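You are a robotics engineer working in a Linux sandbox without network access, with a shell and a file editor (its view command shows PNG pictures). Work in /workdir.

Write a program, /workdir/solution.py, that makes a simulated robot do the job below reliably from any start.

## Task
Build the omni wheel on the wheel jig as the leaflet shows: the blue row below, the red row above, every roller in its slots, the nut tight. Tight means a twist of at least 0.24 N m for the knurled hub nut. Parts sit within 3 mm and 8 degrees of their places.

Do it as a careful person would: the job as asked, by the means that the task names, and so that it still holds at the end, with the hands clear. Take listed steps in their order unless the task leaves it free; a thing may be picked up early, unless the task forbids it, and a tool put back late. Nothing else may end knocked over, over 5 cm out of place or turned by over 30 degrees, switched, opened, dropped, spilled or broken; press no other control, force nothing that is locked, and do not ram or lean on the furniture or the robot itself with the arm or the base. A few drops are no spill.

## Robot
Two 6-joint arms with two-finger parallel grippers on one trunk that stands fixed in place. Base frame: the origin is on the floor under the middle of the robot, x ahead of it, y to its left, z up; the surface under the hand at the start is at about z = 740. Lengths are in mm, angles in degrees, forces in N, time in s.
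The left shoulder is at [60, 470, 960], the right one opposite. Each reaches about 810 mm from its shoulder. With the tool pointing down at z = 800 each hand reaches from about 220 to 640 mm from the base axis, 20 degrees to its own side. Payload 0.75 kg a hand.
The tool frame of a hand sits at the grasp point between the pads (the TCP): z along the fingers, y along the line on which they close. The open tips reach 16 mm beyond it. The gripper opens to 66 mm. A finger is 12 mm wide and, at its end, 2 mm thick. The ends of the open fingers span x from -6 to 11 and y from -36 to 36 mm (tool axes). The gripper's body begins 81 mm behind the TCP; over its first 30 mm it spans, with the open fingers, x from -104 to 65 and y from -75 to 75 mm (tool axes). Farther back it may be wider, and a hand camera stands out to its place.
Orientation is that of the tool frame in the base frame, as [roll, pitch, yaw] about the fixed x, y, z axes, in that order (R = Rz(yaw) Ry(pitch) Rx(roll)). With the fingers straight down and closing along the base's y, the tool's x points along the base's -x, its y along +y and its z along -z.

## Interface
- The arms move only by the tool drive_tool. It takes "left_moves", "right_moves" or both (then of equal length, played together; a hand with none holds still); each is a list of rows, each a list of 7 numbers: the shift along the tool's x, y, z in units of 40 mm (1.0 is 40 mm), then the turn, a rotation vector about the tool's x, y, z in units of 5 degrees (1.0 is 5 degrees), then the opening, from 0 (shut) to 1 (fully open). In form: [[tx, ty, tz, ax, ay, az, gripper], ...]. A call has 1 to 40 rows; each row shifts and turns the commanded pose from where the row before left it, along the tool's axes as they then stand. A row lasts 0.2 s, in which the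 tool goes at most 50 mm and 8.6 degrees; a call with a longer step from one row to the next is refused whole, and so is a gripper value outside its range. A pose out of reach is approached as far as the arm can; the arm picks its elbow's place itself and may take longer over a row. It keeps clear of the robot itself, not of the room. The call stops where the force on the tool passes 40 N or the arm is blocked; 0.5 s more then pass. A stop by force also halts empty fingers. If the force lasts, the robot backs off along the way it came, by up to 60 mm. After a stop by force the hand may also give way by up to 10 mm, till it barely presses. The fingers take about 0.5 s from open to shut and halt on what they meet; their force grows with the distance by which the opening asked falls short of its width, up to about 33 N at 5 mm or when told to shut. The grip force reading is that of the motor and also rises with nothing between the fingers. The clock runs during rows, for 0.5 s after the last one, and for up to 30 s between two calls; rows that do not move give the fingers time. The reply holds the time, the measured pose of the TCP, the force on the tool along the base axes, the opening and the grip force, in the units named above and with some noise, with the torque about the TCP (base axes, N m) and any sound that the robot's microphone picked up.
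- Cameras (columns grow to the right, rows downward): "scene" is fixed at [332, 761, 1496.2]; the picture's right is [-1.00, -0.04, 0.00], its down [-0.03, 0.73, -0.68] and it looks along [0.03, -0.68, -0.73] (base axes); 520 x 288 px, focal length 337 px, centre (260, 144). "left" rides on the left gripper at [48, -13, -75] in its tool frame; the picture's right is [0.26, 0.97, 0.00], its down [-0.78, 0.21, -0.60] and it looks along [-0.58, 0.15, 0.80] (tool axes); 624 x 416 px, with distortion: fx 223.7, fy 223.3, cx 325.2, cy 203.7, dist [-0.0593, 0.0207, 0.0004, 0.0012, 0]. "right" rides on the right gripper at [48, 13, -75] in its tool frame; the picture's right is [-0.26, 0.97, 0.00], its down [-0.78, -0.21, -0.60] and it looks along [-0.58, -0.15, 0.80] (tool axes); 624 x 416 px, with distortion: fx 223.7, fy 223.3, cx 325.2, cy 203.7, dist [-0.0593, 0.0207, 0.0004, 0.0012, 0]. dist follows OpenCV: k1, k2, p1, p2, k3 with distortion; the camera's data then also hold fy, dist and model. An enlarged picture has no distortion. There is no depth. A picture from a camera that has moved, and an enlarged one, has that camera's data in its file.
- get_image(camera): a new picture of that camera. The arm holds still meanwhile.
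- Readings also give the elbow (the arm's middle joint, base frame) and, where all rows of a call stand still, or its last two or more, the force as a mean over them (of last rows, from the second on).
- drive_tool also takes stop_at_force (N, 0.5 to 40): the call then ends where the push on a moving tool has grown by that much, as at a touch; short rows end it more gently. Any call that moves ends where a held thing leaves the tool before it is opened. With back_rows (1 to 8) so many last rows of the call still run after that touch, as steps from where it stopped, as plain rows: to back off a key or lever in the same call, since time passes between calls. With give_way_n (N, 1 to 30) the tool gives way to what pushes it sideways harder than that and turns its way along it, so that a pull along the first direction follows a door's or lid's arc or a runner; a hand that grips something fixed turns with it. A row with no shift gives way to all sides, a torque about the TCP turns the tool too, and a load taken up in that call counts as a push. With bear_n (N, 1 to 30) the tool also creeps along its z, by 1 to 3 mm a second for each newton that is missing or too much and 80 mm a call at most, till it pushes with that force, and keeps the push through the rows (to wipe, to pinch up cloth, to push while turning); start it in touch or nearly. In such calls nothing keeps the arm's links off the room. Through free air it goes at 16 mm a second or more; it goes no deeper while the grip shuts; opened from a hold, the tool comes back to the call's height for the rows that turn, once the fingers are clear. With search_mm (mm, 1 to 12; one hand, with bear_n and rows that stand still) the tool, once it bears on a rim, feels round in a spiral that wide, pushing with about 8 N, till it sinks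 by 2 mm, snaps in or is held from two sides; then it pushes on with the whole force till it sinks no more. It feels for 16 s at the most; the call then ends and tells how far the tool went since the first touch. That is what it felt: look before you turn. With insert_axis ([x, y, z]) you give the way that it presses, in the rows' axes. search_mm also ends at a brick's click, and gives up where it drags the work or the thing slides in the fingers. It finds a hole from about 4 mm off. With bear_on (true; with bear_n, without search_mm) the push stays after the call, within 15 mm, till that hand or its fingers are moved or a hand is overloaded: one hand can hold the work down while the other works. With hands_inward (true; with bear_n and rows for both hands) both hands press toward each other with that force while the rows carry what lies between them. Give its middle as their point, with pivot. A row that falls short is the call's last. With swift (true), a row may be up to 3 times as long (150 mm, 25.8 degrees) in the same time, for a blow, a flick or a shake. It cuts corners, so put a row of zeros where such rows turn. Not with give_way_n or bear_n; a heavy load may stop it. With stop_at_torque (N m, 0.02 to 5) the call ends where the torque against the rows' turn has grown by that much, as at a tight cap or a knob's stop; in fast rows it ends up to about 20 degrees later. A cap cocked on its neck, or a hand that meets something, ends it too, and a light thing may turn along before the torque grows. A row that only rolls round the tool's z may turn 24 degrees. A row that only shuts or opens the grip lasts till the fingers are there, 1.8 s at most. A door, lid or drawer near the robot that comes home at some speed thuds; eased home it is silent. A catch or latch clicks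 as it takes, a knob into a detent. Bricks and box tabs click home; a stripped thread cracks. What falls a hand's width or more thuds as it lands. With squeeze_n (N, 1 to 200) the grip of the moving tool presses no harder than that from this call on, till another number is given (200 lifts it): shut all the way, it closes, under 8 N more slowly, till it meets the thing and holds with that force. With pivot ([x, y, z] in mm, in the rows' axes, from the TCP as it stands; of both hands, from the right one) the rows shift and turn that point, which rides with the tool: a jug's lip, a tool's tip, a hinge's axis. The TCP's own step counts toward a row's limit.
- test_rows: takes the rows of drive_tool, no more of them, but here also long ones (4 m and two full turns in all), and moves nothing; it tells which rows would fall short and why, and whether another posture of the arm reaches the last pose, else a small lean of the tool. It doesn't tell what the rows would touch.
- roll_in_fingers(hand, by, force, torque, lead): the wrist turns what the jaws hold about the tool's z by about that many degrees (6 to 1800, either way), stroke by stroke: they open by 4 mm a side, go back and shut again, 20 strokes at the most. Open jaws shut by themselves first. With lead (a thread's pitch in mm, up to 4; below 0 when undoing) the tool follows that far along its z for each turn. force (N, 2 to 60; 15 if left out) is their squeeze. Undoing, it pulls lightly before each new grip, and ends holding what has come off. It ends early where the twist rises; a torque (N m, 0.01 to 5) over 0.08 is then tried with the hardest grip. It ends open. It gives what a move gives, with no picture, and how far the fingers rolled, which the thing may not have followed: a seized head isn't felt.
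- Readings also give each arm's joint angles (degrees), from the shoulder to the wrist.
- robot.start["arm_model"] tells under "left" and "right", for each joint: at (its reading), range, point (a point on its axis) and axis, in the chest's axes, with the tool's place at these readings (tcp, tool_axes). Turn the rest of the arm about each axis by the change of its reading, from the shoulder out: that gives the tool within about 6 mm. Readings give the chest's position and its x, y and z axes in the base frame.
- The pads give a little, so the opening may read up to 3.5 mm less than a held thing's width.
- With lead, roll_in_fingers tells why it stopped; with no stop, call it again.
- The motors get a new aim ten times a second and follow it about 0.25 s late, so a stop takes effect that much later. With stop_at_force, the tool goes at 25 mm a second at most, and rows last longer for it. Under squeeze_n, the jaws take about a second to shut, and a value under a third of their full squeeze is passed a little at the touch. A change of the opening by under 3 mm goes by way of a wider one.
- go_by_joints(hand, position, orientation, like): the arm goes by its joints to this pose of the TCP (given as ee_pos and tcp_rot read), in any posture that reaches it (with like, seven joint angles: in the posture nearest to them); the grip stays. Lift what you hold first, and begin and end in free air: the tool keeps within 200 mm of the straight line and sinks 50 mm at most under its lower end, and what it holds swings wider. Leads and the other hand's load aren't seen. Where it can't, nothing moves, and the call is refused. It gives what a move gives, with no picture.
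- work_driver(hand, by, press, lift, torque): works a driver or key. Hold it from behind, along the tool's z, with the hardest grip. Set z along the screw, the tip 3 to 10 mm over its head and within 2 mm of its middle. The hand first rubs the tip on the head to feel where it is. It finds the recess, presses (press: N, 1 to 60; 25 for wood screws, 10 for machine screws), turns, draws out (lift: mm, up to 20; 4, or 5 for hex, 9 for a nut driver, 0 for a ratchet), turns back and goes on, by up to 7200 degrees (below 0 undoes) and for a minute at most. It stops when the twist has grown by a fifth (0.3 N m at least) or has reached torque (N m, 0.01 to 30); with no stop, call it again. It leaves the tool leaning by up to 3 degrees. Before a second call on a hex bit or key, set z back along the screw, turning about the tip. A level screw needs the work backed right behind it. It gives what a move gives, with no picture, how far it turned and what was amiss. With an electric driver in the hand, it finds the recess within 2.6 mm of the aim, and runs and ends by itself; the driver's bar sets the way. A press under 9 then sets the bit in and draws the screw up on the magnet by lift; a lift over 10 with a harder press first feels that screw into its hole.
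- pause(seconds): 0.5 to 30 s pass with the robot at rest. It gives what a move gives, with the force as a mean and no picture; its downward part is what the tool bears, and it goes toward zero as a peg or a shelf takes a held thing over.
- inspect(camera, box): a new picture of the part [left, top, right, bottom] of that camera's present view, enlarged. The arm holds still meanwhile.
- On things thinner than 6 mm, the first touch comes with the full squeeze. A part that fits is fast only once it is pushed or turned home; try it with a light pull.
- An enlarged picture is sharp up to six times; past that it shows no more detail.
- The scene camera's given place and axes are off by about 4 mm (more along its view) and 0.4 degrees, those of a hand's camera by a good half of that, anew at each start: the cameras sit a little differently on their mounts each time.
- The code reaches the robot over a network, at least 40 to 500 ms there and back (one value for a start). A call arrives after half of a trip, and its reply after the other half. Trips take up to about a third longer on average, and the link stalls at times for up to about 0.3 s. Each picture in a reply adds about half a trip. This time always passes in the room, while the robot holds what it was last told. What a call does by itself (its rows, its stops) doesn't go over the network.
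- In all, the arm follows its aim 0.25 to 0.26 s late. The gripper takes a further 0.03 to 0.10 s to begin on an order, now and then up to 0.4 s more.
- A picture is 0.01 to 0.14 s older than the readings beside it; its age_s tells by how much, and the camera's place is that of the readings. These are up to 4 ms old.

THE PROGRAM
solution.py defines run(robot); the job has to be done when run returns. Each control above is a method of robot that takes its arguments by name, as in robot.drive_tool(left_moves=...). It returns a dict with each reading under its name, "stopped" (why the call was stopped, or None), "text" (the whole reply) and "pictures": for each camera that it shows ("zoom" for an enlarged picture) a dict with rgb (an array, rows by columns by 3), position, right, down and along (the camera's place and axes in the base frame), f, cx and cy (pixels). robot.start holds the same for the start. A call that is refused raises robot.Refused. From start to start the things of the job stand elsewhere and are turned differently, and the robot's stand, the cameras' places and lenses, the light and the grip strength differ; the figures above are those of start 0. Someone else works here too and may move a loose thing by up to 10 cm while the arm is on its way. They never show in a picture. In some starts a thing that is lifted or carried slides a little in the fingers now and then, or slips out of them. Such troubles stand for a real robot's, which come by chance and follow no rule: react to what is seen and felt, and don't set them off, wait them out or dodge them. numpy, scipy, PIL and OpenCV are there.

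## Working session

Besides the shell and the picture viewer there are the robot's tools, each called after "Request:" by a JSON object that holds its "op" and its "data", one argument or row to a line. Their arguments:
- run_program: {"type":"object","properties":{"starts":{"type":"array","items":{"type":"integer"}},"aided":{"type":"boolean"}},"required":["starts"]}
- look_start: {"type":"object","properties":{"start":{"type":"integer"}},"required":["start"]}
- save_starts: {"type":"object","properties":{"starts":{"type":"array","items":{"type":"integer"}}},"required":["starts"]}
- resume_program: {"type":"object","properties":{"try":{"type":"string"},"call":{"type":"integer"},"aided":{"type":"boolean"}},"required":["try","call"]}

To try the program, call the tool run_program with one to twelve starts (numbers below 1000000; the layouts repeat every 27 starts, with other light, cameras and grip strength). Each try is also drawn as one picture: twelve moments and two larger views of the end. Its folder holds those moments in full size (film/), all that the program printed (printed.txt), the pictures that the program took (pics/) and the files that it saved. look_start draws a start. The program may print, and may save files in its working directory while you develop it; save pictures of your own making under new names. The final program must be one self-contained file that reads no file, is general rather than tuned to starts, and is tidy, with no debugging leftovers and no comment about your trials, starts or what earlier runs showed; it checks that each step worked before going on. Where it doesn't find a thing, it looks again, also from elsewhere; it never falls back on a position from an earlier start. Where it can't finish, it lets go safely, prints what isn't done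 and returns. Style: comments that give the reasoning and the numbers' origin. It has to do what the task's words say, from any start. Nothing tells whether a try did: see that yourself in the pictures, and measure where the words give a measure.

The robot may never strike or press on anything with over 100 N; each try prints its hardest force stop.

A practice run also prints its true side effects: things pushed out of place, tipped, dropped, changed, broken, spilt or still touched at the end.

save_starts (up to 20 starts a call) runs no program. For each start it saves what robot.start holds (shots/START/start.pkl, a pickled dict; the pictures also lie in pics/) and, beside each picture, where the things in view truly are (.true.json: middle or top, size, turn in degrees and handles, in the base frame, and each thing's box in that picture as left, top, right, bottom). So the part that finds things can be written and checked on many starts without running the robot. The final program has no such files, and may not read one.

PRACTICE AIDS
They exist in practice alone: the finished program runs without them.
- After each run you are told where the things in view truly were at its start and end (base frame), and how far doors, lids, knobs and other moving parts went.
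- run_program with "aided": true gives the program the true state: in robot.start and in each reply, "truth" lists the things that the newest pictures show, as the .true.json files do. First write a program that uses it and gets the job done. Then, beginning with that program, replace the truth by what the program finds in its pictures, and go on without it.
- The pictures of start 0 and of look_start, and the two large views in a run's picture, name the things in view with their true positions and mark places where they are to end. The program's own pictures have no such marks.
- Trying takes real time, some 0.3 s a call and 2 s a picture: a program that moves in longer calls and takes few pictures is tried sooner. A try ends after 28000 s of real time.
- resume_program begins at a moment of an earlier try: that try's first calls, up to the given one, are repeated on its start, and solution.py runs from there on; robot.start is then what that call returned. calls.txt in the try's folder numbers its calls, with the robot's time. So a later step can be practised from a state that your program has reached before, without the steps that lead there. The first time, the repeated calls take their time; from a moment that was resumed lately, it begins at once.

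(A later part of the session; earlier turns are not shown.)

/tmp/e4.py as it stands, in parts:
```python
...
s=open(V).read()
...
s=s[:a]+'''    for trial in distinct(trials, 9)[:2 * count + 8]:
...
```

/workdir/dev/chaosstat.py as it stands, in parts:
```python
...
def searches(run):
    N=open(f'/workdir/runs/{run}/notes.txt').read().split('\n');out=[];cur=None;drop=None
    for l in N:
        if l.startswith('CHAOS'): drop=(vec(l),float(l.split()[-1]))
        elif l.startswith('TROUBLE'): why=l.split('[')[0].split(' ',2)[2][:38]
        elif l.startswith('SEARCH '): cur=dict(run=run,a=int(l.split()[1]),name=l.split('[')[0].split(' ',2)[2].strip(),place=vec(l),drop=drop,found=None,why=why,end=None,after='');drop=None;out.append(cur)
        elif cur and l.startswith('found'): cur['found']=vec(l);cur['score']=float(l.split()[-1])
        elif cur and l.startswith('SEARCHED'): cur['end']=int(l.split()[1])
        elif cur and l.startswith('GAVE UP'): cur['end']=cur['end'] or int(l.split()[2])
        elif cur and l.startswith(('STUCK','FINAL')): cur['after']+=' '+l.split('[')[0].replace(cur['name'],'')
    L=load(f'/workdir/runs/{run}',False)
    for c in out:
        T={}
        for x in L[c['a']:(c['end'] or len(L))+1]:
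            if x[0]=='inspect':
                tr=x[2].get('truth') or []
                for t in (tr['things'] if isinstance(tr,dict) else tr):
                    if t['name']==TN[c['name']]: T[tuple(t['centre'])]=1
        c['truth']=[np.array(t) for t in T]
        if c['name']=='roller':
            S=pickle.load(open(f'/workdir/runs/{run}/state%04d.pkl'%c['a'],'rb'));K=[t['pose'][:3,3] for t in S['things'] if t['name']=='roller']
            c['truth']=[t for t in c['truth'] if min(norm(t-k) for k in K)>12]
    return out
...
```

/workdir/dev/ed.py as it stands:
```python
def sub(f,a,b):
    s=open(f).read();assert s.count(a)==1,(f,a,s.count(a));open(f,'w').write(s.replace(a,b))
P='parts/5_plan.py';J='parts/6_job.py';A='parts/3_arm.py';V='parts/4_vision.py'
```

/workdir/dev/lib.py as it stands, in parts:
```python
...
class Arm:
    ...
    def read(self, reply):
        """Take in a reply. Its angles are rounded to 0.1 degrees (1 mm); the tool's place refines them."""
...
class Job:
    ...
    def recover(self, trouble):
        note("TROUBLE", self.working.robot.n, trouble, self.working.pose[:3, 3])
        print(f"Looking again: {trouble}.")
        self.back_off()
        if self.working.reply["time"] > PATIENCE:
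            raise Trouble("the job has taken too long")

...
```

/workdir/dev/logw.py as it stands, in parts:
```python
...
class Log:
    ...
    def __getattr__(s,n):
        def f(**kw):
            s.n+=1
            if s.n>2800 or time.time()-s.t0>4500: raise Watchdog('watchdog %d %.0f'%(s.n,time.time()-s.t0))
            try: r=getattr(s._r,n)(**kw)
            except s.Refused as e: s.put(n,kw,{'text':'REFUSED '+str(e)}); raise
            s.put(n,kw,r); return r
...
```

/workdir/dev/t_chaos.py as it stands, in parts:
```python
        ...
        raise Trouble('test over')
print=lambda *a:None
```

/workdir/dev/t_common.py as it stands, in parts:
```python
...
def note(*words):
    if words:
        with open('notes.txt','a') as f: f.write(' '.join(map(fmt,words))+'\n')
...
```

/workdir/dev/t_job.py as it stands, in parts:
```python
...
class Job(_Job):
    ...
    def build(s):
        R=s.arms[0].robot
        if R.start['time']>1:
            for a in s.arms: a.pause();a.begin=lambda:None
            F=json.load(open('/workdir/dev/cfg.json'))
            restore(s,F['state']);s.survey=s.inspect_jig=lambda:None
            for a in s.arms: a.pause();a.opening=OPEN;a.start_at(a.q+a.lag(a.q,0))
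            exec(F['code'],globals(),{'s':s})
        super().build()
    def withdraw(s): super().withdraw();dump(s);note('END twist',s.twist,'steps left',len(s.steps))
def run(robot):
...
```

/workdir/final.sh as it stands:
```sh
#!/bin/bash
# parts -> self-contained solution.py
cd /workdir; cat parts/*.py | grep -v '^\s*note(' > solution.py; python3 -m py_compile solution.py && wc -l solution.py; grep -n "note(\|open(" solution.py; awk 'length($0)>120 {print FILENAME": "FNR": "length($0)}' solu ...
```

```bash
cd /workdir; for d in runs/02[347]_start*; do grep -n "TROUBLE" $d/notes.txt | while IFS=: read n rest; do echo "$d $(head -$n $d/notes.txt | grep -c '== plan') $(head -$n $d/notes.txt | grep '== plan' | tail -1 | cut -d' ' -f4-5) | ${rest:0:110}"; done; done | grep -iv "not in its seat" | head -50
```

```text
runs/023_start0 15 blue cover | TROUBLE 1017 the left arm fell short [512.0 50.0 832.6]
runs/023_start0 22 blue cover | TROUBLE 1533 stopped in row 4 (left hand): the held thing left the tool; the commanded pose is now the measure
runs/023_start3 3 hub [363.5 | TROUBLE 195 the hub is not where it was [357.6 -128.3 839.6]
runs/023_start5 6 roller [349.1 | TROUBLE 563 the roller is not where it was [350.9 -193.7 797.4]
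runs/023_start5 17 roller [526.7 | TROUBLE 1028 the roller is not where it was [524.2 -116.8 798.6]
runs/023_start8 22 roller [591.5 | TROUBLE 964 the roller is not where it was [589.7 -266.0 796.1]
runs/023_start9 11 blue cover | TROUBLE 537 stopped in row 11 (left hand): the held thing left the tool; the commanded pose is now the measure
runs/024_start10 4 hub [336.1 | TROUBLE 236 the hub is not where it was [337.0 32.1 899.1]
runs/024_start11 12 roller [633.3 | TROUBLE 690 no hand can get at the roller [467.3 65.8 890.4]
runs/024_start11 13 roller [633.2 | TROUBLE 738 no hand can get at the roller [584.9 58.7 844.4]
runs/024_start11 14 roller [633.0 | TROUBLE 786 no hand can get at the roller [584.8 58.6 847.7]
runs/024_start11 15 roller [633.1 | TROUBLE 843 no hand can get at the roller [584.7 58.6 845.1]
runs/024_start11 16 roller [633.4 | TROUBLE 891 no hand can get at the roller [584.3 59.5 848.4]
runs/024_start11 17 roller [633.3 | TROUBLE 950 no hand can get at the roller [584.3 60.1 846.4]
runs/024_start11 18 roller [633.3 | TROUBLE 998 no hand can get at the roller [584.6 59.4 846.9]
runs/024_start11 19 roller [633.3 | TROUBLE 1055 no hand can get at the roller [584.7 59.1 848.5]
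runs/024_start11 20 roller [633.4 | TROUBLE 1103 no hand can get at the roller [584.1 58.6 849.3]
runs/024_start11 21 roller [633.2 | TROUBLE 1151 no hand can get at the roller [583.9 59.7 847.0]
runs/024_start11 31 roller [633.1 | TROUBLE 1631 no hand can get at the roller [517.7 51.0 920.8]
runs/024_start12 5 roller [427.3 | TROUBLE 301 the roller has shifted in the fingers [550.0 31.2 830.3]
runs/024_start12 6 roller [325.7 | TROUBLE 364 the roller has shifted in the fingers [548.2 31.2 827.9]
runs/024_start12 7 roller [324.2 | TROUBLE 425 the roller has shifted in the fingers [548.8 30.8 827.0]
runs/024_start13 8 roller [288.7 | TROUBLE 415 the roller has shifted in the fingers [542.3 24.9 829.1]
runs/024_start13 9 roller [329.9 | TROUBLE 476 the roller has shifted in the fingers [540.0 26.4 826.1]
runs/024_start13 11 roller [587.5 | TROUBLE 605 the roller has shifted in the fingers [537.0 59.4 829.7]
runs/024_start15 21 red cover | TROUBLE 948 stopped in row 11 (left hand): the held thing left the tool; the commanded pose is now the measure
runs/024_start16 13 roller [445.4 | TROUBLE 615 the roller is not where it was [444.5 262.0 857.2]
runs/024_start4 20 red cover | TROUBLE 998 stopped in row 6 (left hand): the held thing left the tool; the commanded pose is now the measured
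runs/024_start4 21 red cover | TROUBLE 1058 the left hand does not follow [510.9 -49.4 840.8]
runs/024_start6 7 roller [365.0 | TROUBLE 696 the roller has shifted in the fingers [538.5 -20.2 828.9]
runs/024_start6 10 roller [310.5 | TROUBLE 1047 the roller has shifted in the fingers [538.9 14.5 827.9]
runs/024_start6 12 roller [532.5 | TROUBLE 1151 the roller has shifted in the fingers [511.9 32.4 832.3]
runs/024_start6 24 red cover | TROUBLE 1820 stopped in row 12 (left hand): the force on the tool passed its limit at 40 N (the readings are f
runs/027_start18 14 roller [350.0 | TROUBLE 698 the roller is not where it was [351.4 13.0 797.2]
runs/027_start29 21 roller [350.0 | TROUBLE 1060 stopped in row 16 (left hand): the held thing left the tool; the commanded pose is now the measur
runs/027_start31 4 blue disc | TROUBLE 478 stopped in row 11 (right hand): the held thing left the tool; the commanded pose is now the measur
runs/027_start31 22 nut [332.3 | TROUBLE 1530 the nut is not where it was [334.3 -394.9 785.8]
runs/027_start37 24 red cover | TROUBLE 1098 stopped in row 6 (left hand): the held thing left the tool; the commanded pose is now the measure
runs/027_start40 2 hub [300.0 | TROUBLE 156 the fingers missed the hub [301.0 243.8 799.3]
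```

```bash
cd /workdir && rm -rf dev/parts_v6 && cp -r parts dev/parts_v6 && python3 - <<'E'
exec(open('dev/ed.py').read())
sub('dev/t_chaos.py','print=lambda *a:None',"print=lambda *a:note('PRINT',*a)")
sub('dev/t_job.py',"        super().build()\n","        try: super().build()\n        except Exception as e: note('EXC',R.n,traceback.format_exc()[-900:]);raise\n")
sub('dev/logw.py','s.n>2800 or time.time()-s.t0>4500','s.n>3000 or time.time()-s.t0>5000')
E
echo '{"stop":99,"drops":{"hub":1,"blue disc":1,"blue cover":1,"red disc":1,"red cover":1,"washer":1,"nut":1,"roller":1},"p":{"hub":0.15,"blue disc":0.3,"blue cover":0.35,"red disc":0.35,"red cover":0.35,"washer":0.3,"nut":0.3,"roller":0.05},"far":1.0,"seed":100}' > dev/chaos.json; ./build.sh "dev/t_common.py dev/t_job.py dev/t_chaos.py"; df -h /workdir | tail -1; du -sh runs
```

```text
/dev/vda        252G  7.5G   74G  10% /
6.0G	runs
```

Request:
{"op": "run_program", "data": {
  "starts": [0,3,5,7,8,9,14,15,16,17],
  "aided": true
}}

```text
start 0: the program ran to its end; ended at 2752 s after 1490 calls; force stops 0; side effects: none; picture: runs/030_start0/film.png
truly, at the start (base frame, mm): hexagon hub middle [304.0, 281.0, 776.0], turned -166.0 degrees; blue slotted disc middle [404.0, 200.0, 758.0], turned -85.0 degrees; blue cover disc middle [440.0, 376.0, 755.0], turned -154.0 degrees; rubber roller middle [335.0, -189.0, 751.0], turned 13.0 degrees; rubber roller middle [325.0, -128.0, 751.0], turned 175.0 degrees; rubber roller middle [591.0, -306.0, 751.0], turned 108.0 degrees; rubber roller middle [647.0, -282.0, 751.0], turned -150.0 degrees; rubber roller middle [442.0, -306.0, 751.0], turned -109.0 degrees; rubber roller middle [531.0, -40.0, 751.0], turned -123.0 degrees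; red slotted disc middle [530.0, 194.0, 758.0], turned -74.0 degrees; red cover disc middle [594.0, 377.0, 751.0], turned 30.0 degrees; rubber roller middle [616.0, -158.0, 751.0], turned 43.0 degrees; rubber roller middle [445.0, 103.0, 751.0], turned -87.0 degrees; rubber roller middle [299.0, 91.0, 751.0], turned 63.0 degrees; rubber roller middle [617.0, -47.0, 751.0], turned -172.0 degrees; rubber roller middle [720.0, -237.0, 751.0], turned 82.0 degrees
truly, at the end (base frame, mm): hexagon hub middle [510.0, 45.0, 804.0], turned 88.0 degrees; blue slotted disc middle [510.0, 46.0, 783.0], turned 27.0 degrees; blue cover disc middle [510.0, 46.0, 795.0], turned 27.0 degrees; rubber roller middle [507.0, 7.0, 785.0], turned -93.0 degrees; rubber roller middle [489.0, 13.0, 810.0], turned 57.0 degrees; rubber roller middle [527.0, 11.0, 810.0], turned 117.0 degrees; rubber roller middle [512.0, 84.0, 785.0], turned 88.0 degrees; rubber roller middle [531.0, 78.0, 810.0], turned -122.0 degrees; red slotted disc middle [510.0, 46.0, 808.0], turned -3.0 degrees; red cover disc middle [510.0, 46.0, 820.0], turned -63.0 degrees; rubber roller middle [549.0, 45.0, 810.0], turned -3.0 degrees; rubber roller middle [543.0, 25.0, 785.0], turned 148.0 degrees; rubber roller middle [477.0, 65.0, 785.0], turned 147.0 degrees; rubber roller middle [475.0, 29.0, 785.0], turned 28.0 degrees; rubber roller middle [492.0, 80.0, 810.0], turned 117.0 degrees; rubber roller middle [471.0, 48.0, 810.0], turned -3.0 degrees

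start 3: the program ran to its end; ended at 5424 s after 2815 calls; force stops 0; side effects: none; picture: runs/030_start3/film.png
truly, at the start (base frame, mm): hexagon hub middle [359.0, -133.0, 776.0], turned -74.0 degrees; blue slotted disc middle [436.0, 205.0, 758.0], turned -88.0 degrees; blue cover disc middle [331.0, 323.0, 748.0], turned -11.0 degrees; rubber roller middle [492.0, 7.0, 761.0], turned 180.0 degrees; rubber roller middle [640.0, -249.0, 751.0], turned -162.0 degrees; rubber roller middle [600.0, 102.0, 751.0], turned 64.0 degrees; rubber roller middle [450.0, -295.0, 751.0], turned -143.0 degrees; rubber roller middle [543.0, -5.0, 761.0], turned -144.0 degrees; rubber roller middle [362.0, -229.0, 751.0], turned 124.0 degrees; red slotted disc middle [561.0, 191.0, 758.0], turned -77.0 degrees; red cover disc middle [502.0, 381.0, 751.0], turned 157.0 degrees; rubber roller middle [609.0, -107.0, 751.0], turned -65.0 degrees; rubber roller middle [585.0, -305.0, 751.0], turned -139.0 degrees; rubber roller middle [611.0, -53.0, 751.0], turned -166.0 degrees; rubber roller middle [412.0, -203.0, 759.0], turned 134.0 degrees; rubber roller middle [324.0, -17.0, 751.0], turned 160.0 degrees
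truly, at the end (base frame, mm): hexagon hub middle [509.0, 45.0, 804.0], turned -30.0 degrees; blue slotted disc middle [509.0, 45.0, 783.0], turned -30.0 degrees; blue cover disc middle [509.0, 45.0, 795.0], turned 91.0 degrees; rubber roller middle [490.0, 12.0, 810.0], turned 61.0 degrees; red slotted disc middle [509.0, 45.0, 808.0], turned -59.0 degrees; red cover disc middle [563.0, 191.0, 760.0], turned 172.0 degrees; rubber roller middle [528.0, 80.0, 810.0], turned 61.0 degrees; brass hub washer middle [355.0, 53.0, 756.0], turned -90.0 degrees; knurled hub nut middle [422.0, 80.0, 746.0], turned 61.0 degrees; thick washer middle [355.0, 477.0, 756.0], turned -90.0 degrees; thick washer middle [355.0, 533.0, 756.0], turned -90.0 degrees; washer peg board middle [355.0, 505.0, 749.0], turned -90.0 degrees; white mailer left front ear middle [315.0, -561.0, 741.0], turned to -0.0 degrees (shut 90.0, open 0.0); gold riser middle [360.0, -375.0, 748.0], turned -4.0 degrees; white mailer left inner wall middle [412.0, -477.0, 741.0], turned to 0.0 degrees (shut 90.0, open 0.0); toe clamp middle [421.0, 504.0, 746.0], turned -87.0 degrees
truly, parts that move: white mailer left front ear turns from 90 (shut) to 0 (open) degrees: -0 at the start, -0 to -0 on the way, -0 at the end; white mailer left inner wall turns from 90 (shut) to 0 (open) degrees: 0 at the start, 0 to 0 on the way, 0 at the end; white mailer left wall top turns from 90 (shut) to 0 (open) degrees: 0 at the start, 0 to 0 on the way, 0 at the end; white mailer left lid wing turns from 90 (shut) to 0 (open) degrees: 0 at the start, 0 to 0 on the way, 0 at the end; white mailer left back ear turns from 90 (shut) to 0 (open) degrees: 0 at the start, 0 to 0 on the way, 0 at the end

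start 5: the program ran to its end; ended at 3471 s after 1718 calls; force stops 0; side effects: none; picture: runs/030_start5/film.png
truly, at the start (base frame, mm): hexagon hub middle [297.0, 145.0, 776.0], turned 3.0 degrees; blue slotted disc middle [423.0, 87.0, 758.0], turned -80.0 degrees; blue cover disc middle [345.0, 268.0, 748.0], turned -49.0 degrees; rubber roller middle [551.0, -71.0, 761.0], turned 103.0 degrees; rubber roller middle [386.0, -25.0, 751.0], turned -46.0 degrees; rubber roller middle [529.0, -123.0, 751.0], turned -5.0 degrees; rubber roller middle [337.0, -141.0, 751.0], turned 163.0 degrees; rubber roller middle [416.0, -383.0, 751.0], turned -109.0 degrees; rubber roller middle [638.0, -336.0, 751.0], turned 128.0 degrees; red slotted disc middle [549.0, 91.0, 758.0], turned -69.0 degrees; red cover disc middle [583.0, 276.0, 751.0], turned 75.0 degrees; rubber roller middle [538.0, -382.0, 751.0], turned -77.0 degrees; rubber roller middle [618.0, -114.0, 751.0], turned -169.0 degrees; rubber roller middle [277.0, -191.0, 751.0], turned -9.0 degrees; rubber roller middle [352.0, -202.0, 751.0], turned -107.0 degrees; rubber roller middle [406.0, -102.0, 751.0], turned -96.0 degrees
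truly, at the end (base frame, mm): hexagon hub middle [510.0, -55.0, 804.0], turned 147.0 degrees; blue slotted disc middle [510.0, -55.0, 783.0], turned -93.0 degrees; blue cover disc middle [510.0, -55.0, 795.0], turned -153.0 degrees; rubber roller middle [478.0, -33.0, 785.0], turned 147.0 degrees; rubber roller middle [512.0, -16.0, 785.0], turned -93.0 degrees; rubber roller middle [493.0, -20.0, 810.0], turned -63.0 degrees; rubber roller middle [471.0, -52.0, 810.0], turned -3.0 degrees; red slotted disc middle [510.0, -55.0, 808.0], turned -3.0 degrees; red cover disc middle [510.0, -55.0, 820.0], turned -3.0 degrees; rubber roller middle [509.0, -94.0, 785.0], turned -93.0 degrees; rubber roller middle [531.0, -22.0, 810.0], turned 57.0 degrees; rubber roller middle [549.0, -57.0, 810.0], turned 177.0 degrees; rubber roller middle [475.0, -72.0, 785.0], turned -153.0 degrees; rubber roller middle [489.0, -88.0, 810.0], turned 57.0 degrees; rubber roller middle [527.0, -89.0, 810.0], turned 117.0 degrees; brass hub washer middle [510.0, -55.0, 830.0], turned 160.0 degrees

start 7: the program ran to its end; ended at 3522 s after 1660 calls; force stops 0; side effects: none; picture: runs/030_start7/film.png
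truly, at the start (base frame, mm): hexagon hub middle [350.0, 124.0, 776.0], turned -68.0 degrees; blue slotted disc middle [467.0, 232.0, 758.0], turned -82.0 degrees; blue cover disc middle [438.0, 438.0, 748.0], turned -126.0 degrees; rubber roller middle [354.0, -64.0, 751.0], turned 63.0 degrees; rubber roller middle [566.0, -163.0, 759.0], turned -163.0 degrees; rubber roller middle [419.0, -261.0, 751.0], turned -130.0 degrees; rubber roller middle [660.0, 88.0, 751.0], turned -20.0 degrees; rubber roller middle [362.0, -131.0, 751.0], turned -13.0 degrees; rubber roller middle [345.0, -193.0, 751.0], turned 142.0 degrees; red slotted disc middle [593.0, 232.0, 758.0], turned -71.0 degrees; red cover disc middle [593.0, 358.0, 760.0], turned -66.0 degrees; rubber roller middle [576.0, -257.0, 751.0], turned 111.0 degrees; rubber roller middle [530.0, -106.0, 759.0], turned 99.0 degrees; rubber roller middle [517.0, 141.0, 761.0], turned -63.0 degrees; rubber roller middle [642.0, -191.0, 753.0], turned -78.0 degrees; rubber roller middle [500.0, -15.0, 759.0], turned 90.0 degrees
truly, at the end (base frame, mm): hexagon hub middle [560.0, 95.0, 804.0], turned 87.0 degrees; blue slotted disc middle [560.0, 95.0, 783.0], turned 29.0 degrees; blue cover disc middle [560.0, 95.0, 795.0], turned -31.0 degrees; rubber roller middle [521.0, 96.0, 810.0], turned 177.0 degrees; rubber roller middle [599.0, 92.0, 810.0], turned -3.0 degrees; rubber roller middle [526.0, 114.0, 785.0], turned 149.0 degrees; rubber roller middle [560.0, 134.0, 785.0], turned 89.0 degrees; rubber roller middle [539.0, 62.0, 810.0], turned 57.0 degrees; red slotted disc middle [560.0, 95.0, 808.0], turned -3.0 degrees; red cover disc middle [560.0, 95.0, 820.0], turned -3.0 degrees; rubber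 roller middle [581.0, 127.0, 810.0], turned -123.0 degrees; rubber roller middle [542.0, 129.0, 810.0], turned -63.0 degrees; rubber roller middle [526.0, 77.0, 785.0], turned -151.0 degrees; rubber roller middle [577.0, 60.0, 810.0], turned -63.0 degrees; rubber roller middle [560.0, 56.0, 785.0], turned 89.0 degrees; brass hub washer middle [560.0, 95.0, 830.0], turned -10.0 degrees

start 8: the program ran to its end; ended at 5318 s after 2456 calls; force stops 0; side effects: none; picture: runs/030_start8/film.png
truly, at the start (base frame, mm): hexagon hub middle [464.0, 41.0, 776.0], turned 164.0 degrees; blue slotted disc middle [483.0, 245.0, 758.0], turned -76.0 degrees; blue cover disc middle [406.0, 382.0, 754.0], turned 65.0 degrees; rubber roller middle [602.0, 67.0, 761.0], turned 14.0 degrees; rubber roller middle [586.0, -268.0, 751.0], turned -57.0 degrees; rubber roller middle [560.0, -174.0, 759.0], turned -106.0 degrees; rubber roller middle [383.0, 132.0, 751.0], turned 28.0 degrees; rubber roller middle [601.0, 121.0, 761.0], turned -165.0 degrees; rubber roller middle [470.0, -178.0, 761.0], turned 173.0 degrees; red slotted disc middle [608.0, 258.0, 758.0], turned -65.0 degrees; red cover disc middle [639.0, 423.0, 754.0], turned 111.0 degrees; rubber roller middle [414.0, -87.0, 751.0], turned -174.0 degrees; rubber roller middle [678.0, -167.0, 751.0], turned -128.0 degrees; rubber roller middle [464.0, 144.0, 751.0], turned -137.0 degrees; rubber roller middle [341.0, -211.0, 751.0], turned -180.0 degrees; rubber roller middle [470.0, -21.0, 759.0], turned 90.0 degrees
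truly, at the end (base frame, mm): hexagon hub middle [560.0, 96.0, 804.0], turned -30.0 degrees; blue slotted disc middle [560.0, 96.0, 783.0], turned -31.0 degrees; blue cover disc middle [560.0, 96.0, 795.0], turned 148.0 degrees; rubber roller middle [561.0, 135.0, 785.0], turned -91.0 degrees; rubber roller middle [540.0, 130.0, 810.0], turned -59.0 degrees; rubber roller middle [527.0, 116.0, 785.0], turned 149.0 degrees; rubber roller middle [526.0, 77.0, 785.0], turned -151.0 degrees; rubber roller middle [521.0, 96.0, 810.0], turned 1.0 degrees; red slotted disc middle [560.0, 96.0, 808.0], turned -60.0 degrees; red cover disc middle [639.0, 423.0, 754.0], turned 111.0 degrees; rubber roller middle [599.0, 124.0, 761.0], turned -131.0 degrees; rubber roller middle [579.0, 62.0, 810.0], turned 121.0 degrees; rubber roller middle [560.0, 57.0, 785.0], turned -91.0 degrees; rubber roller middle [578.0, 130.0, 810.0], turned 61.0 degrees; rubber roller middle [594.0, 76.0, 785.0], turned -31.0 degrees; rubber roller middle [594.0, 115.0, 785.0], turned -151.0 degrees

start 9: the program ran to its end; ended at 2914 s after 1473 calls; force stops 0; side effects: none; picture: runs/030_start9/film.png
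truly, at the start (base frame, mm): hexagon hub middle [311.0, 88.0, 776.0], turned -92.0 degrees; blue slotted disc middle [426.0, 209.0, 758.0], turned -78.0 degrees; blue cover disc middle [442.0, 394.0, 754.0], turned 85.0 degrees; rubber roller middle [612.0, 59.0, 751.0], turned -174.0 degrees; rubber roller middle [553.0, -309.0, 751.0], turned 145.0 degrees; rubber roller middle [371.0, 41.0, 751.0], turned -58.0 degrees; rubber roller middle [480.0, -204.0, 759.0], turned 178.0 degrees; rubber roller middle [662.0, -274.0, 751.0], turned -42.0 degrees; rubber roller middle [436.0, -156.0, 759.0], turned -40.0 degrees; red slotted disc middle [552.0, 217.0, 758.0], turned -67.0 degrees; red cover disc middle [593.0, 370.0, 754.0], turned -34.0 degrees; rubber roller middle [619.0, -14.0, 751.0], turned 20.0 degrees; rubber roller middle [320.0, -284.0, 751.0], turned -63.0 degrees; rubber roller middle [312.0, -80.0, 751.0], turned 126.0 degrees; rubber roller middle [429.0, -280.0, 751.0], turned -161.0 degrees; rubber roller middle [616.0, -211.0, 751.0], turned -163.0 degrees
truly, at the end (base frame, mm): hexagon hub middle [510.0, 45.0, 804.0], turned 27.0 degrees; blue slotted disc middle [510.0, 45.0, 783.0], turned -32.0 degrees; blue cover disc middle [510.0, 45.0, 795.0], turned -32.0 degrees; rubber roller middle [511.0, 84.0, 785.0], turned 87.0 degrees; rubber roller middle [488.0, 13.0, 810.0], turned -122.0 degrees; rubber roller middle [478.0, 66.0, 785.0], turned -33.0 degrees; rubber roller middle [471.0, 48.0, 810.0], turned -3.0 degrees; rubber roller middle [528.0, 10.0, 810.0], turned -62.0 degrees; red slotted disc middle [510.0, 45.0, 808.0], turned -3.0 degrees; red cover disc middle [510.0, 45.0, 820.0], turned -63.0 degrees; rubber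 roller middle [475.0, 27.0, 785.0], turned 28.0 degrees; rubber roller middle [549.0, 44.0, 810.0], turned -3.0 degrees; rubber roller middle [508.0, 6.0, 785.0], turned -92.0 degrees; rubber roller middle [530.0, 78.0, 810.0], turned -123.0 degrees; rubber roller middle [492.0, 79.0, 810.0], turned 118.0 degrees; brass hub washer middle [510.0, 45.0, 830.0], turned -124.0 degrees

start 14: the program ran to its end; ended at 4009 s after 1784 calls; force stops 0; side effects: none; picture: runs/030_start14/film.png
truly, at the start (base frame, mm): hexagon hub middle [347.0, 226.0, 776.0], turned -80.0 degrees; blue slotted disc middle [405.0, 319.0, 758.0], turned -78.0 degrees; blue cover disc middle [374.0, 478.0, 756.0], turned -53.0 degrees; rubber roller middle [326.0, -130.0, 751.0], turned -39.0 degrees; rubber roller middle [420.0, -51.0, 759.0], turned 39.0 degrees; rubber roller middle [639.0, 49.0, 751.0], turned -124.0 degrees; rubber roller middle [629.0, -42.0, 751.0], turned -167.0 degrees; rubber roller middle [301.0, 289.0, 751.0], turned 158.0 degrees; rubber roller middle [327.0, 28.0, 751.0], turned -33.0 degrees; red slotted disc middle [531.0, 328.0, 758.0], turned -67.0 degrees; red cover disc middle [515.0, 526.0, 751.0], turned 3.0 degrees; rubber roller middle [470.0, 50.0, 759.0], turned 88.0 degrees; rubber roller middle [397.0, -156.0, 751.0], turned 130.0 degrees; rubber roller middle [465.0, 109.0, 751.0], turned -85.0 degrees; rubber roller middle [432.0, 235.0, 751.0], turned 96.0 degrees; rubber roller middle [581.0, -132.0, 751.0], turned -45.0 degrees
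truly, at the end (base frame, mm): hexagon hub middle [510.0, 195.0, 804.0], turned 28.0 degrees; blue slotted disc middle [510.0, 195.0, 783.0], turned 89.0 degrees; blue cover disc middle [510.0, 195.0, 795.0], turned -151.0 degrees; rubber roller middle [530.0, 229.0, 810.0], turned -122.0 degrees; rubber roller middle [549.0, 194.0, 810.0], turned 178.0 degrees; rubber roller middle [491.0, 230.0, 810.0], turned 118.0 degrees; rubber roller middle [476.0, 177.0, 785.0], turned 29.0 degrees; rubber roller middle [510.0, 234.0, 785.0], turned 89.0 degrees; red slotted disc middle [510.0, 195.0, 808.0], turned -122.0 degrees; red cover disc middle [510.0, 195.0, 820.0], turned 178.0 degrees; rubber roller middle [508.0, 156.0, 785.0], turned -92.0 degrees; rubber roller middle [528.0, 161.0, 810.0], turned -62.0 degrees; rubber roller middle [477.0, 215.0, 785.0], turned -31.0 degrees; rubber roller middle [543.0, 215.0, 785.0], turned 28.0 degrees; rubber roller middle [471.0, 196.0, 810.0], turned -2.0 degrees; rubber roller middle [489.0, 162.0, 810.0], turned -122.0 degrees

start 15: the program ran to its end; ended at 2812 s after 1495 calls; force stops 0; side effects: none; picture: runs/030_start15/film.png
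truly, at the start (base frame, mm): hexagon hub middle [353.0, 166.0, 776.0], turned -47.0 degrees; blue slotted disc middle [417.0, 282.0, 758.0], turned -82.0 degrees; blue cover disc middle [372.0, 467.0, 751.0], turned -127.0 degrees; rubber roller middle [359.0, -24.0, 751.0], turned 52.0 degrees; rubber roller middle [297.0, 285.0, 751.0], turned -50.0 degrees; rubber roller middle [287.0, -51.0, 751.0], turned 125.0 degrees; rubber roller middle [562.0, 9.0, 759.0], turned 100.0 degrees; rubber roller middle [622.0, -77.0, 751.0], turned 173.0 degrees; rubber roller middle [616.0, 118.0, 751.0], turned -167.0 degrees; red slotted disc middle [543.0, 282.0, 758.0], turned -71.0 degrees; red cover disc middle [631.0, 438.0, 748.0], turned -155.0 degrees; rubber roller middle [381.0, -153.0, 751.0], turned 6.0 degrees; rubber roller middle [292.0, -105.0, 751.0], turned -54.0 degrees; rubber roller middle [582.0, -200.0, 751.0], turned 120.0 degrees; rubber roller middle [308.0, 50.0, 751.0], turned 13.0 degrees; rubber roller middle [411.0, 171.0, 751.0], turned -8.0 degrees
truly, at the end (base frame, mm): hexagon hub middle [510.0, 145.0, 804.0], turned -92.0 degrees; blue slotted disc middle [510.0, 145.0, 783.0], turned -92.0 degrees; blue cover disc middle [510.0, 145.0, 795.0], turned -32.0 degrees; rubber roller middle [531.0, 178.0, 810.0], turned 58.0 degrees; rubber roller middle [509.0, 106.0, 785.0], turned 88.0 degrees; rubber roller middle [471.0, 147.0, 810.0], turned 178.0 degrees; rubber roller middle [529.0, 111.0, 810.0], turned 118.0 degrees; red slotted disc middle [510.0, 145.0, 808.0], turned -62.0 degrees; red cover disc middle [510.0, 145.0, 820.0], turned 178.0 degrees; rubber roller middle [490.0, 112.0, 810.0], turned -122.0 degrees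; rubber roller middle [492.0, 180.0, 810.0], turned 118.0 degrees; rubber roller middle [549.0, 144.0, 810.0], turned 178.0 degrees; rubber roller middle [511.0, 184.0, 785.0], turned 88.0 degrees; rubber roller middle [476.0, 126.0, 785.0], turned -152.0 degrees; rubber roller middle [477.0, 165.0, 785.0], turned -32.0 degrees; brass hub washer middle [510.0, 145.0, 830.0], turned -112.0 degrees

start 16: the program ran to its end; ended at 4798 s after 2384 calls; force stops 0; side effects: none; picture: runs/030_start16/film.png
truly, at the start (base frame, mm): hexagon hub middle [386.0, 233.0, 776.0], turned 144.0 degrees; blue slotted disc middle [364.0, 404.0, 758.0], turned -103.0 degrees; blue cover disc middle [452.0, 543.0, 755.0], turned 88.0 degrees; rubber roller middle [517.0, -163.0, 751.0], turned -143.0 degrees; rubber roller middle [319.0, 34.0, 751.0], turned 73.0 degrees; rubber roller middle [600.0, 145.0, 751.0], turned 21.0 degrees; rubber roller middle [367.0, -131.0, 751.0], turned 120.0 degrees; rubber roller middle [651.0, -167.0, 751.0], turned -122.0 degrees; rubber roller middle [287.0, 134.0, 751.0], turned -17.0 degrees; red slotted disc middle [482.0, 360.0, 758.0], turned -92.0 degrees; red cover disc middle [595.0, 490.0, 751.0], turned 23.0 degrees; rubber roller middle [602.0, 218.0, 751.0], turned 169.0 degrees; rubber roller middle [447.0, 259.0, 751.0], turned 33.0 degrees; rubber roller middle [292.0, 262.0, 751.0], turned -36.0 degrees; rubber roller middle [558.0, 129.0, 751.0], turned 174.0 degrees; rubber roller middle [615.0, 34.0, 759.0], turned 61.0 degrees
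truly, at the end (base frame, mm): hexagon hub middle [510.0, 195.0, 804.0], turned -28.0 degrees; blue slotted disc middle [510.0, 195.0, 783.0], turned -88.0 degrees; blue cover disc middle [510.0, 195.0, 795.0], turned 152.0 degrees; rubber roller middle [493.0, 160.0, 810.0], turned 63.0 degrees; rubber roller middle [475.0, 212.0, 785.0], turned 152.0 degrees; rubber roller middle [531.0, 163.0, 810.0], turned 123.0 degrees; rubber roller middle [509.0, 234.0, 785.0], turned 92.0 degrees; red slotted disc middle [510.0, 195.0, 808.0], turned -177.0 degrees; red cover disc middle [510.0, 195.0, 820.0], turned 123.0 degrees; rubber roller middle [544.0, 177.0, 785.0], turned -28.0 degrees; rubber roller middle [549.0, 198.0, 810.0], turned 3.0 degrees; rubber roller middle [477.0, 173.0, 785.0], turned -148.0 degrees; rubber roller middle [527.0, 230.0, 810.0], turned 64.0 degrees; rubber roller middle [488.0, 227.0, 810.0], turned -57.0 degrees; rubber roller middle [511.0, 156.0, 785.0], turned -88.0 degrees; brass hub washer middle [510.0, 195.0, 830.0], turned -11.0 degrees

start 17: the program ran to its end; ended at 3858 s after 1709 calls; force stops 0; side effects: none; picture: runs/030_start17/film.png
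truly, at the start (base frame, mm): hexagon hub middle [347.0, 326.0, 776.0], turned 21.0 degrees; blue slotted disc middle [461.0, 246.0, 758.0], turned -87.0 degrees; blue cover disc middle [472.0, 372.0, 760.0], turned -106.0 degrees; rubber roller middle [599.0, 55.0, 761.0], turned 145.0 degrees; rubber roller middle [677.0, -150.0, 751.0], turned 53.0 degrees; rubber roller middle [417.0, -99.0, 751.0], turned 11.0 degrees; rubber roller middle [362.0, 229.0, 751.0], turned 169.0 degrees; rubber roller middle [457.0, 157.0, 751.0], turned 169.0 degrees; rubber roller middle [456.0, -28.0, 759.0], turned 156.0 degrees; red slotted disc middle [587.0, 236.0, 758.0], turned -76.0 degrees; red cover disc middle [641.0, 436.0, 748.0], turned -2.0 degrees; rubber roller middle [513.0, -76.0, 759.0], turned -1.0 degrees; rubber roller middle [332.0, 42.0, 751.0], turned 78.0 degrees; rubber roller middle [349.0, -173.0, 751.0], turned -138.0 degrees; rubber roller middle [658.0, 60.0, 751.0], turned 127.0 degrees; rubber roller middle [649.0, -267.0, 751.0], turned 105.0 degrees
truly, at the end (base frame, mm): hexagon hub middle [560.0, 95.0, 804.0], turned -149.0 degrees; blue slotted disc middle [560.0, 94.0, 783.0], turned 31.0 degrees; blue cover disc middle [650.0, 222.0, 753.0], turned -6.0 degrees; rubber roller middle [594.0, 114.0, 785.0], turned 32.0 degrees; rubber roller middle [677.0, -150.0, 751.0], turned 53.0 degrees; rubber roller middle [417.0, -99.0, 751.0], turned 11.0 degrees; rubber roller middle [562.0, 56.0, 785.0], turned 91.0 degrees; rubber roller middle [595.0, 77.0, 785.0], turned 151.0 degrees; rubber roller middle [558.0, 133.0, 785.0], turned 91.0 degrees; red slotted disc middle [585.0, 236.0, 758.0], turned -74.0 degrees; red cover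 disc middle [641.0, 436.0, 748.0], turned -2.0 degrees; rubber roller middle [515.0, -76.0, 759.0], turned -1.0 degrees; rubber roller middle [528.0, 73.0, 785.0], turned 31.0 degrees; rubber roller middle [349.0, -173.0, 751.0], turned -138.0 degrees; rubber roller middle [526.0, 113.0, 785.0], turned 151.0 degrees; rubber roller middle [496.0, -244.0, 751.0], turned -144.0 degrees
```

```bash
cd /workdir; for s in 0 3 5 7 8 9 14 15 16 17; do echo "=== $s"; grep "CHAOS\|SEARCHED\|PRINT\|END\|Watchdog\|Error\|== level" runs/030_start$s/notes.txt | grep -v "Looking again: chaos" | cut -c1-100 | tr '\n' ';' | sed 's/PRINT //g; s/Looking again/LA/g; s/SEARCHED/S/g; s/CHAOS //g' | cut -c1-1800; echo; done
```

```text
=== 0
drop 216 blue disc [402.6 205.5 776.7] 0.04;S 246 blue disc ok;drop 646 blue cover [518.4 186.1 838.3] 0.59;S 692 blue cover ok;LA: the left arm fell short.;END twist 0.45 steps left 0;The wheel is built; the nut took a twist of 0.45 N m.;

=== 3
LA: the roller is not in its seat.;S 736 roller ok;drop 1098 red cover [528.5 98.6 857.7] 0.80;S 1144 red cover ok;LA: the fingers missed the red cover.;S 1205 red cover ok;LA: the fingers missed the red cover.;S 1263 red cover ok;LA: the fingers missed the red cover.;S 1322 red cover ok;LA: the fingers missed the red cover.;S 1385 red cover ok;LA: the fingers missed the red cover.;S 1443 red cover ok;LA: the fingers missed the red cover.;S 1500 red cover ok;LA: the fingers missed the red cover.;S 1558 red cover ok;LA: the fingers missed the red cover.;S 1614 red cover ok;LA: the fingers missed the red cover.;S 1672 red cover ok;LA: the fingers missed the red cover.;S 1729 red cover ok;LA: the fingers missed the red cover.;S 1785 red cover ok;LA: the fingers missed the red cover.;S 1845 red cover ok;LA: the fingers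 missed the red cover.;S 1904 red cover ok;Held up: the red cover does not go into its seat.;END twist 0 steps left 3;LA: the fingers missed the red cover.;S 1965 red cover ok;LA: the fingers missed the red cover.;S 2022 red cover ok;LA: the fingers missed the red cover.;S 2079 red cover ok;LA: the fingers missed the red cover.;S 2137 red cover ok;LA: the fingers missed the red cover.;S 2194 red cover ok;LA: the fingers missed the red cover.;S 2252 red cover ok;LA: the fingers missed the red cover.;S 2310 red cover ok;LA: the fingers missed the red cover.;S 2366 red cover ok;LA: the fingers missed the red cover.;S 2424 red cover ok;LA: the fingers missed the red cover.;S 2484 red cover ok;LA: the fingers missed the red cover.;S 2542 red cover ok;LA: the fingers missed the red cover.;S 2599 red cover ok;LA: the fingers missed the red cover.;S 2656 red cover ok;LA: the fingers missed the red cover.;S 2714 red cover ok;Held up: the red cover does not go into its 

=== 5
drop 223 hub [420.8 82.7 796.4] 0.49;S 281 hub ok;LA: the hub is not where it was.;S 357 hub ok;LA: the roller is not where it was.;S 644 roller ok;drop 905 red disc [534.1 77.7 769.7] 0.24;S 957 red disc ok;LA: the roller is not where it was.;S 1162 roller ok;END twist 0.38 steps left 0;The wheel is built; the nut took a twist of 0.38 N m.;

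=== 7
LA: the roller is not in its seat.;S 539 roller ok;drop 651 blue cover [440.7 441.4 771.1] 0.03;S 683 blue cover ok;drop 768 red disc [571.8 129.9 871.0] 0.69;S 814 red disc ok;drop 1408 nut [444.5 3.5 783.8] 0.27;S 1454 nut ok;END twist 0.36 steps left 0;The wheel is built; the nut took a twist of 0.36 N m.;

=== 8
drop 205 hub [503.2 56.6 772.4] 0.33;S 489 hub LOST;S 723 hub LOST;Held up: no hub is to be seen.;END twist 0 steps left 19;S 1078 hub ok;drop 1170 blue disc [498.0 234.9 779.8] 0.07;S 1201 blue disc ok;LA: the roller is not in its seat.;S 1725 roller ok;drop 1910 red disc [607.4 214.4 790.5] 0.29;S 1957 red disc ok;Held up: no hand can get at the roller.;END twist 0 steps left 4;Held up: no hand can get at the roller.;END twist 0 steps left 4;Not done: roller, red cover, washer, nut, tightening the nut.;

=== 9
LA: the roller is not in its seat.;S 561 roller ok;drop 1094 red cover [559.7 163.9 831.2] 0.64;S 1141 red cover ok;END twist 0.38 steps left 0;The wheel is built; the nut took a twist of 0.38 N m.;

=== 14
drop 222 blue disc [456.2 272.1 814.2] 0.40;S 269 blue disc ok;LA: the roller is not where it was.;S 613 roller ok;drop 689 blue cover [409.9 452.3 784.9] 0.15;S 720 blue cover ok;drop 806 red disc [532.9 253.7 868.5] 0.55;S 855 red disc ok;drop 1352 red cover [529.6 478.6 785.7] 0.19;S 1382 red cover ok;drop 1467 washer [404.7 150.1 821.7] 0.48;S 1513 washer ok;drop 1570 nut [396.9 138.5 764.0] 0.06;S 1617 nut ok;END twist 0.43 steps left 0;The wheel is built; the nut took a twist of 0.43 N m.;

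=== 15
drop 303 roller [369.7 41.2 777.3] 0.11;S 334 roller ok;LA: the roller is not in its seat.;S 410 roller ok;LA: stopped in row 6 (left hand): the held thing left the tool; the commanded pose ;S 720 red disc ok;drop 1128 red cover [617.2 314.8 865.6] 0.40;S 1158 red cover ok;drop 1239 washer [417.1 92.9 796.9] 0.16;S 1286 washer ok;END twist 0.44 steps left 0;The wheel is built; the nut took a twist of 0.44 N m.;

=== 16
drop 565 red disc [490.0 341.1 788.2] 0.17;S 612 red disc ok;drop 763 roller [556.2 139.7 842.2] 0.26;S 861 roller ok;drop 1247 nut [482.1 147.6 851.8] 0.76;S 1295 nut ok;LA: the nut is not in its seat.;S 1376 nut ok;LA: the nut is not in its seat.;S 1442 nut ok;LA: the nut is not in its seat.;S 1506 nut ok;LA: the fingers missed the nut.;S 1549 nut ok;LA: the fingers missed the nut.;S 1616 nut ok;LA: the nut is not in its seat.;S 1700 nut ok;LA: the nut is not in its seat.;S 1766 nut ok;LA: the fingers missed the nut.;S 1808 nut ok;LA: the fingers missed the nut.;S 1867 nut ok;LA: the nut is not in its seat.;S 1951 nut ok;LA: the fingers missed the nut.;S 1994 nut ok;LA: the nut is not in its seat.;S 2086 nut ok;Held up: the nut does not go into its seat.;END twist 0 steps left 1;LA: the fingers missed the nut.;S 2155 nut ok;LA: the fingers missed the nut.;S 2215 nut ok;LA: the nut is not in its seat.;    if s.n>3000 or time.time()-s.t0>5000: raise Watchdog('watchdog %d %.0f'%(s.n,time.time()-s.t0));logw.Watchdog: watchdog 2385 5001;Watchdog('watchdog 2385 5001');

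=== 17
LA: the roller is not where it was.;S 360 roller ok;LA: the roller is not in its seat.;S 558 roller ok;LA: the roller has shifted in the fingers.;S 641 roller ok;drop 765 blue cover [562.2 133.3 862.9] 0.86;S 923 blue cover ok;LA: the fingers missed the blue cover.;S 980 blue cover ok;LA: the fingers missed the blue cover.;S 1039 blue cover ok;LA: the fingers missed the blue cover.;S 1097 blue cover ok;LA: the fingers missed the blue cover.;S 1258 blue cover LOST;S 1409 blue cover LOST;Held up: no blue cover is to be seen.;END twist 0 steps left 11;S 1555 blue cover LOST;Held up: no blue cover is to be seen.;END twist 0 steps left 11;S 1702 blue cover LOST;Held up: no blue cover is to be seen.;END twist 0 steps left 11;Not done: blue cover, red disc, roller, roller, roller, roller, roller, roller, red cover, was;
```

```bash
cd /workdir && cat dev/show.py; grep -n -A22 "CHAOS drop 1098" runs/030_start3/notes.txt | cut -c1-150; grep -n -A32 "SEARCHED 1144" runs/030_start3/notes.txt | cut -c1-150 | tail -22
```

```text
import sys;sys.path.insert(0,'/workdir/dev')
from off import *
# show.py cols scale run[:offset] call[xK] ... (xK: the K last pictures up to that call); several runs allowed
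ims=[]
for w in sys.argv[3:]:
    if 'start' in w:
        d,_,o=w.partition(':');o=int(o or 0);L=load('/workdir/runs/'+d,[-1]);Z=[i for i,x in enumerate(L) if x[0]=='inspect'];continue
    n,_,k=w.partition('x')
    for i in [i for i in Z if i+o<=int(n)][-int(k or 1):]:
        im=cv2.imread(L[i][2]['pictures']['zoom']['file'])[...,::-1].copy();cv2.putText(im,str(i+o),(5,30),0,1,(0,255,0),2);ims.append(im)
save('/tmp/m1.png',tile(ims,int(sys.argv[1]),float(sys.argv[2])))
561:CHAOS drop 1098 red cover [528.5 98.6 857.7] 0.80
562-TROUBLE 1100 chaos: the held thing left the tool [513.8 44.0 910.4]
563-PRINT Looking again: chaos: the held thing left the tool.
564-#### STATE 16 call 1104 wall 1908 cpu 146 mem 287
565-SEARCH 1104 red cover [515.4 42.2 892.9]
566-wheel 1120 [-1.0 0.4 0.5 -0.2 -0.4 -0.1] 0.63
567-examined 1144 red cover [566.2 190.1 771.4] 0.58 3
568-found red cover [566.2 190.1 771.4] 0.58
569-SEARCHED 1144 red cover ok
570-wheel 1161 [-0.9 0.5 0.9 0.1 -0.4 -0.1] 0.64
571-row [553.8 41.9 811.6] 0.48
572-row [495.0 75.8 811.7] 0.40
573-row [534.9 9.3 811.6] 0.43
574-row [495.2 10.0 812.3] 0.51
575-row [476.4 41.4 811.6] 0.44
576-row [533.2 76.8 811.6] 0.53
577-#### STATE 16 call 1161 wall 2000 cpu 150 mem 287
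578-== plan 1161 red cover [566.2 190.1 771.4] left 1.39 38 True [20.9 20.8]
579-saw 1164 red cover [0.1 -0.3 -0.1 0.0 -0.0 -0.0] 0.62
580-saw 1166 red cover [0.3 0.2 -0.1 -0.1 -0.1 0.0] 0.56
581-  at 13.67 [1.3 0.0 0.1 2.6] [0.1 -0.4] 0.99
582-  at 6 [-0.6 -0.8 -0.2 0.6] [-0.0 0.2] 0.49
583-  at 2.50 [1.0 -0.7 0.0 1.1] [-0.1 -0.2] 0.77
580-saw 1166 red cover [0.3 0.2 -0.1 -0.1 -0.1 0.0] 0.56
581-  at 13.67 [1.3 0.0 0.1 2.6] [0.1 -0.4] 0.99
582-  at 6 [-0.6 -0.8 -0.2 0.6] [-0.0 0.2] 0.49
583-  at 2.50 [1.0 -0.7 0.0 1.1] [-0.1 -0.2] 0.77
584-  at 0 [-1.4 0.6 -0.0 -1.8] [0.3 0.4] 0.47
585-closing [0.5 -0.3 -0.1 -1.7] 0.48
586-closed [-0.7 1.2 0.3 -4.3] 0.20 1.30
587-TROUBLE 1177 the fingers missed the red cover [565.5 192.1 785.2]
588-PRINT Looking again: the fingers missed the red cover.
589-#### STATE 16 call 1181 wall 2019 cpu 151 mem 287
590-SEARCH 1181 red cover [566.6 190.0 771.2]
591-examined 1205 red cover [565.0 188.9 771.4] 0.60 3
592-found red cover [565.0 188.9 771.4] 0.60
593-SEARCHED 1205 red cover ok
594-wheel 1222 [-1.0 0.5 0.8 0.0 -0.3 -0.1] 0.64
595-row [553.7 41.9 811.5] 0.49
596-row [495.0 75.8 811.6] 0.38
597-row [534.7 9.3 811.6] 0.45
598-row [495.1 10.0 812.2] 0.51
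599-row [476.3 41.4 811.6] 0.47
600-row [533.1 76.8 811.5] 0.54
601-#### STATE 16 call 1222 wall 2089 cpu 153 mem 287
```

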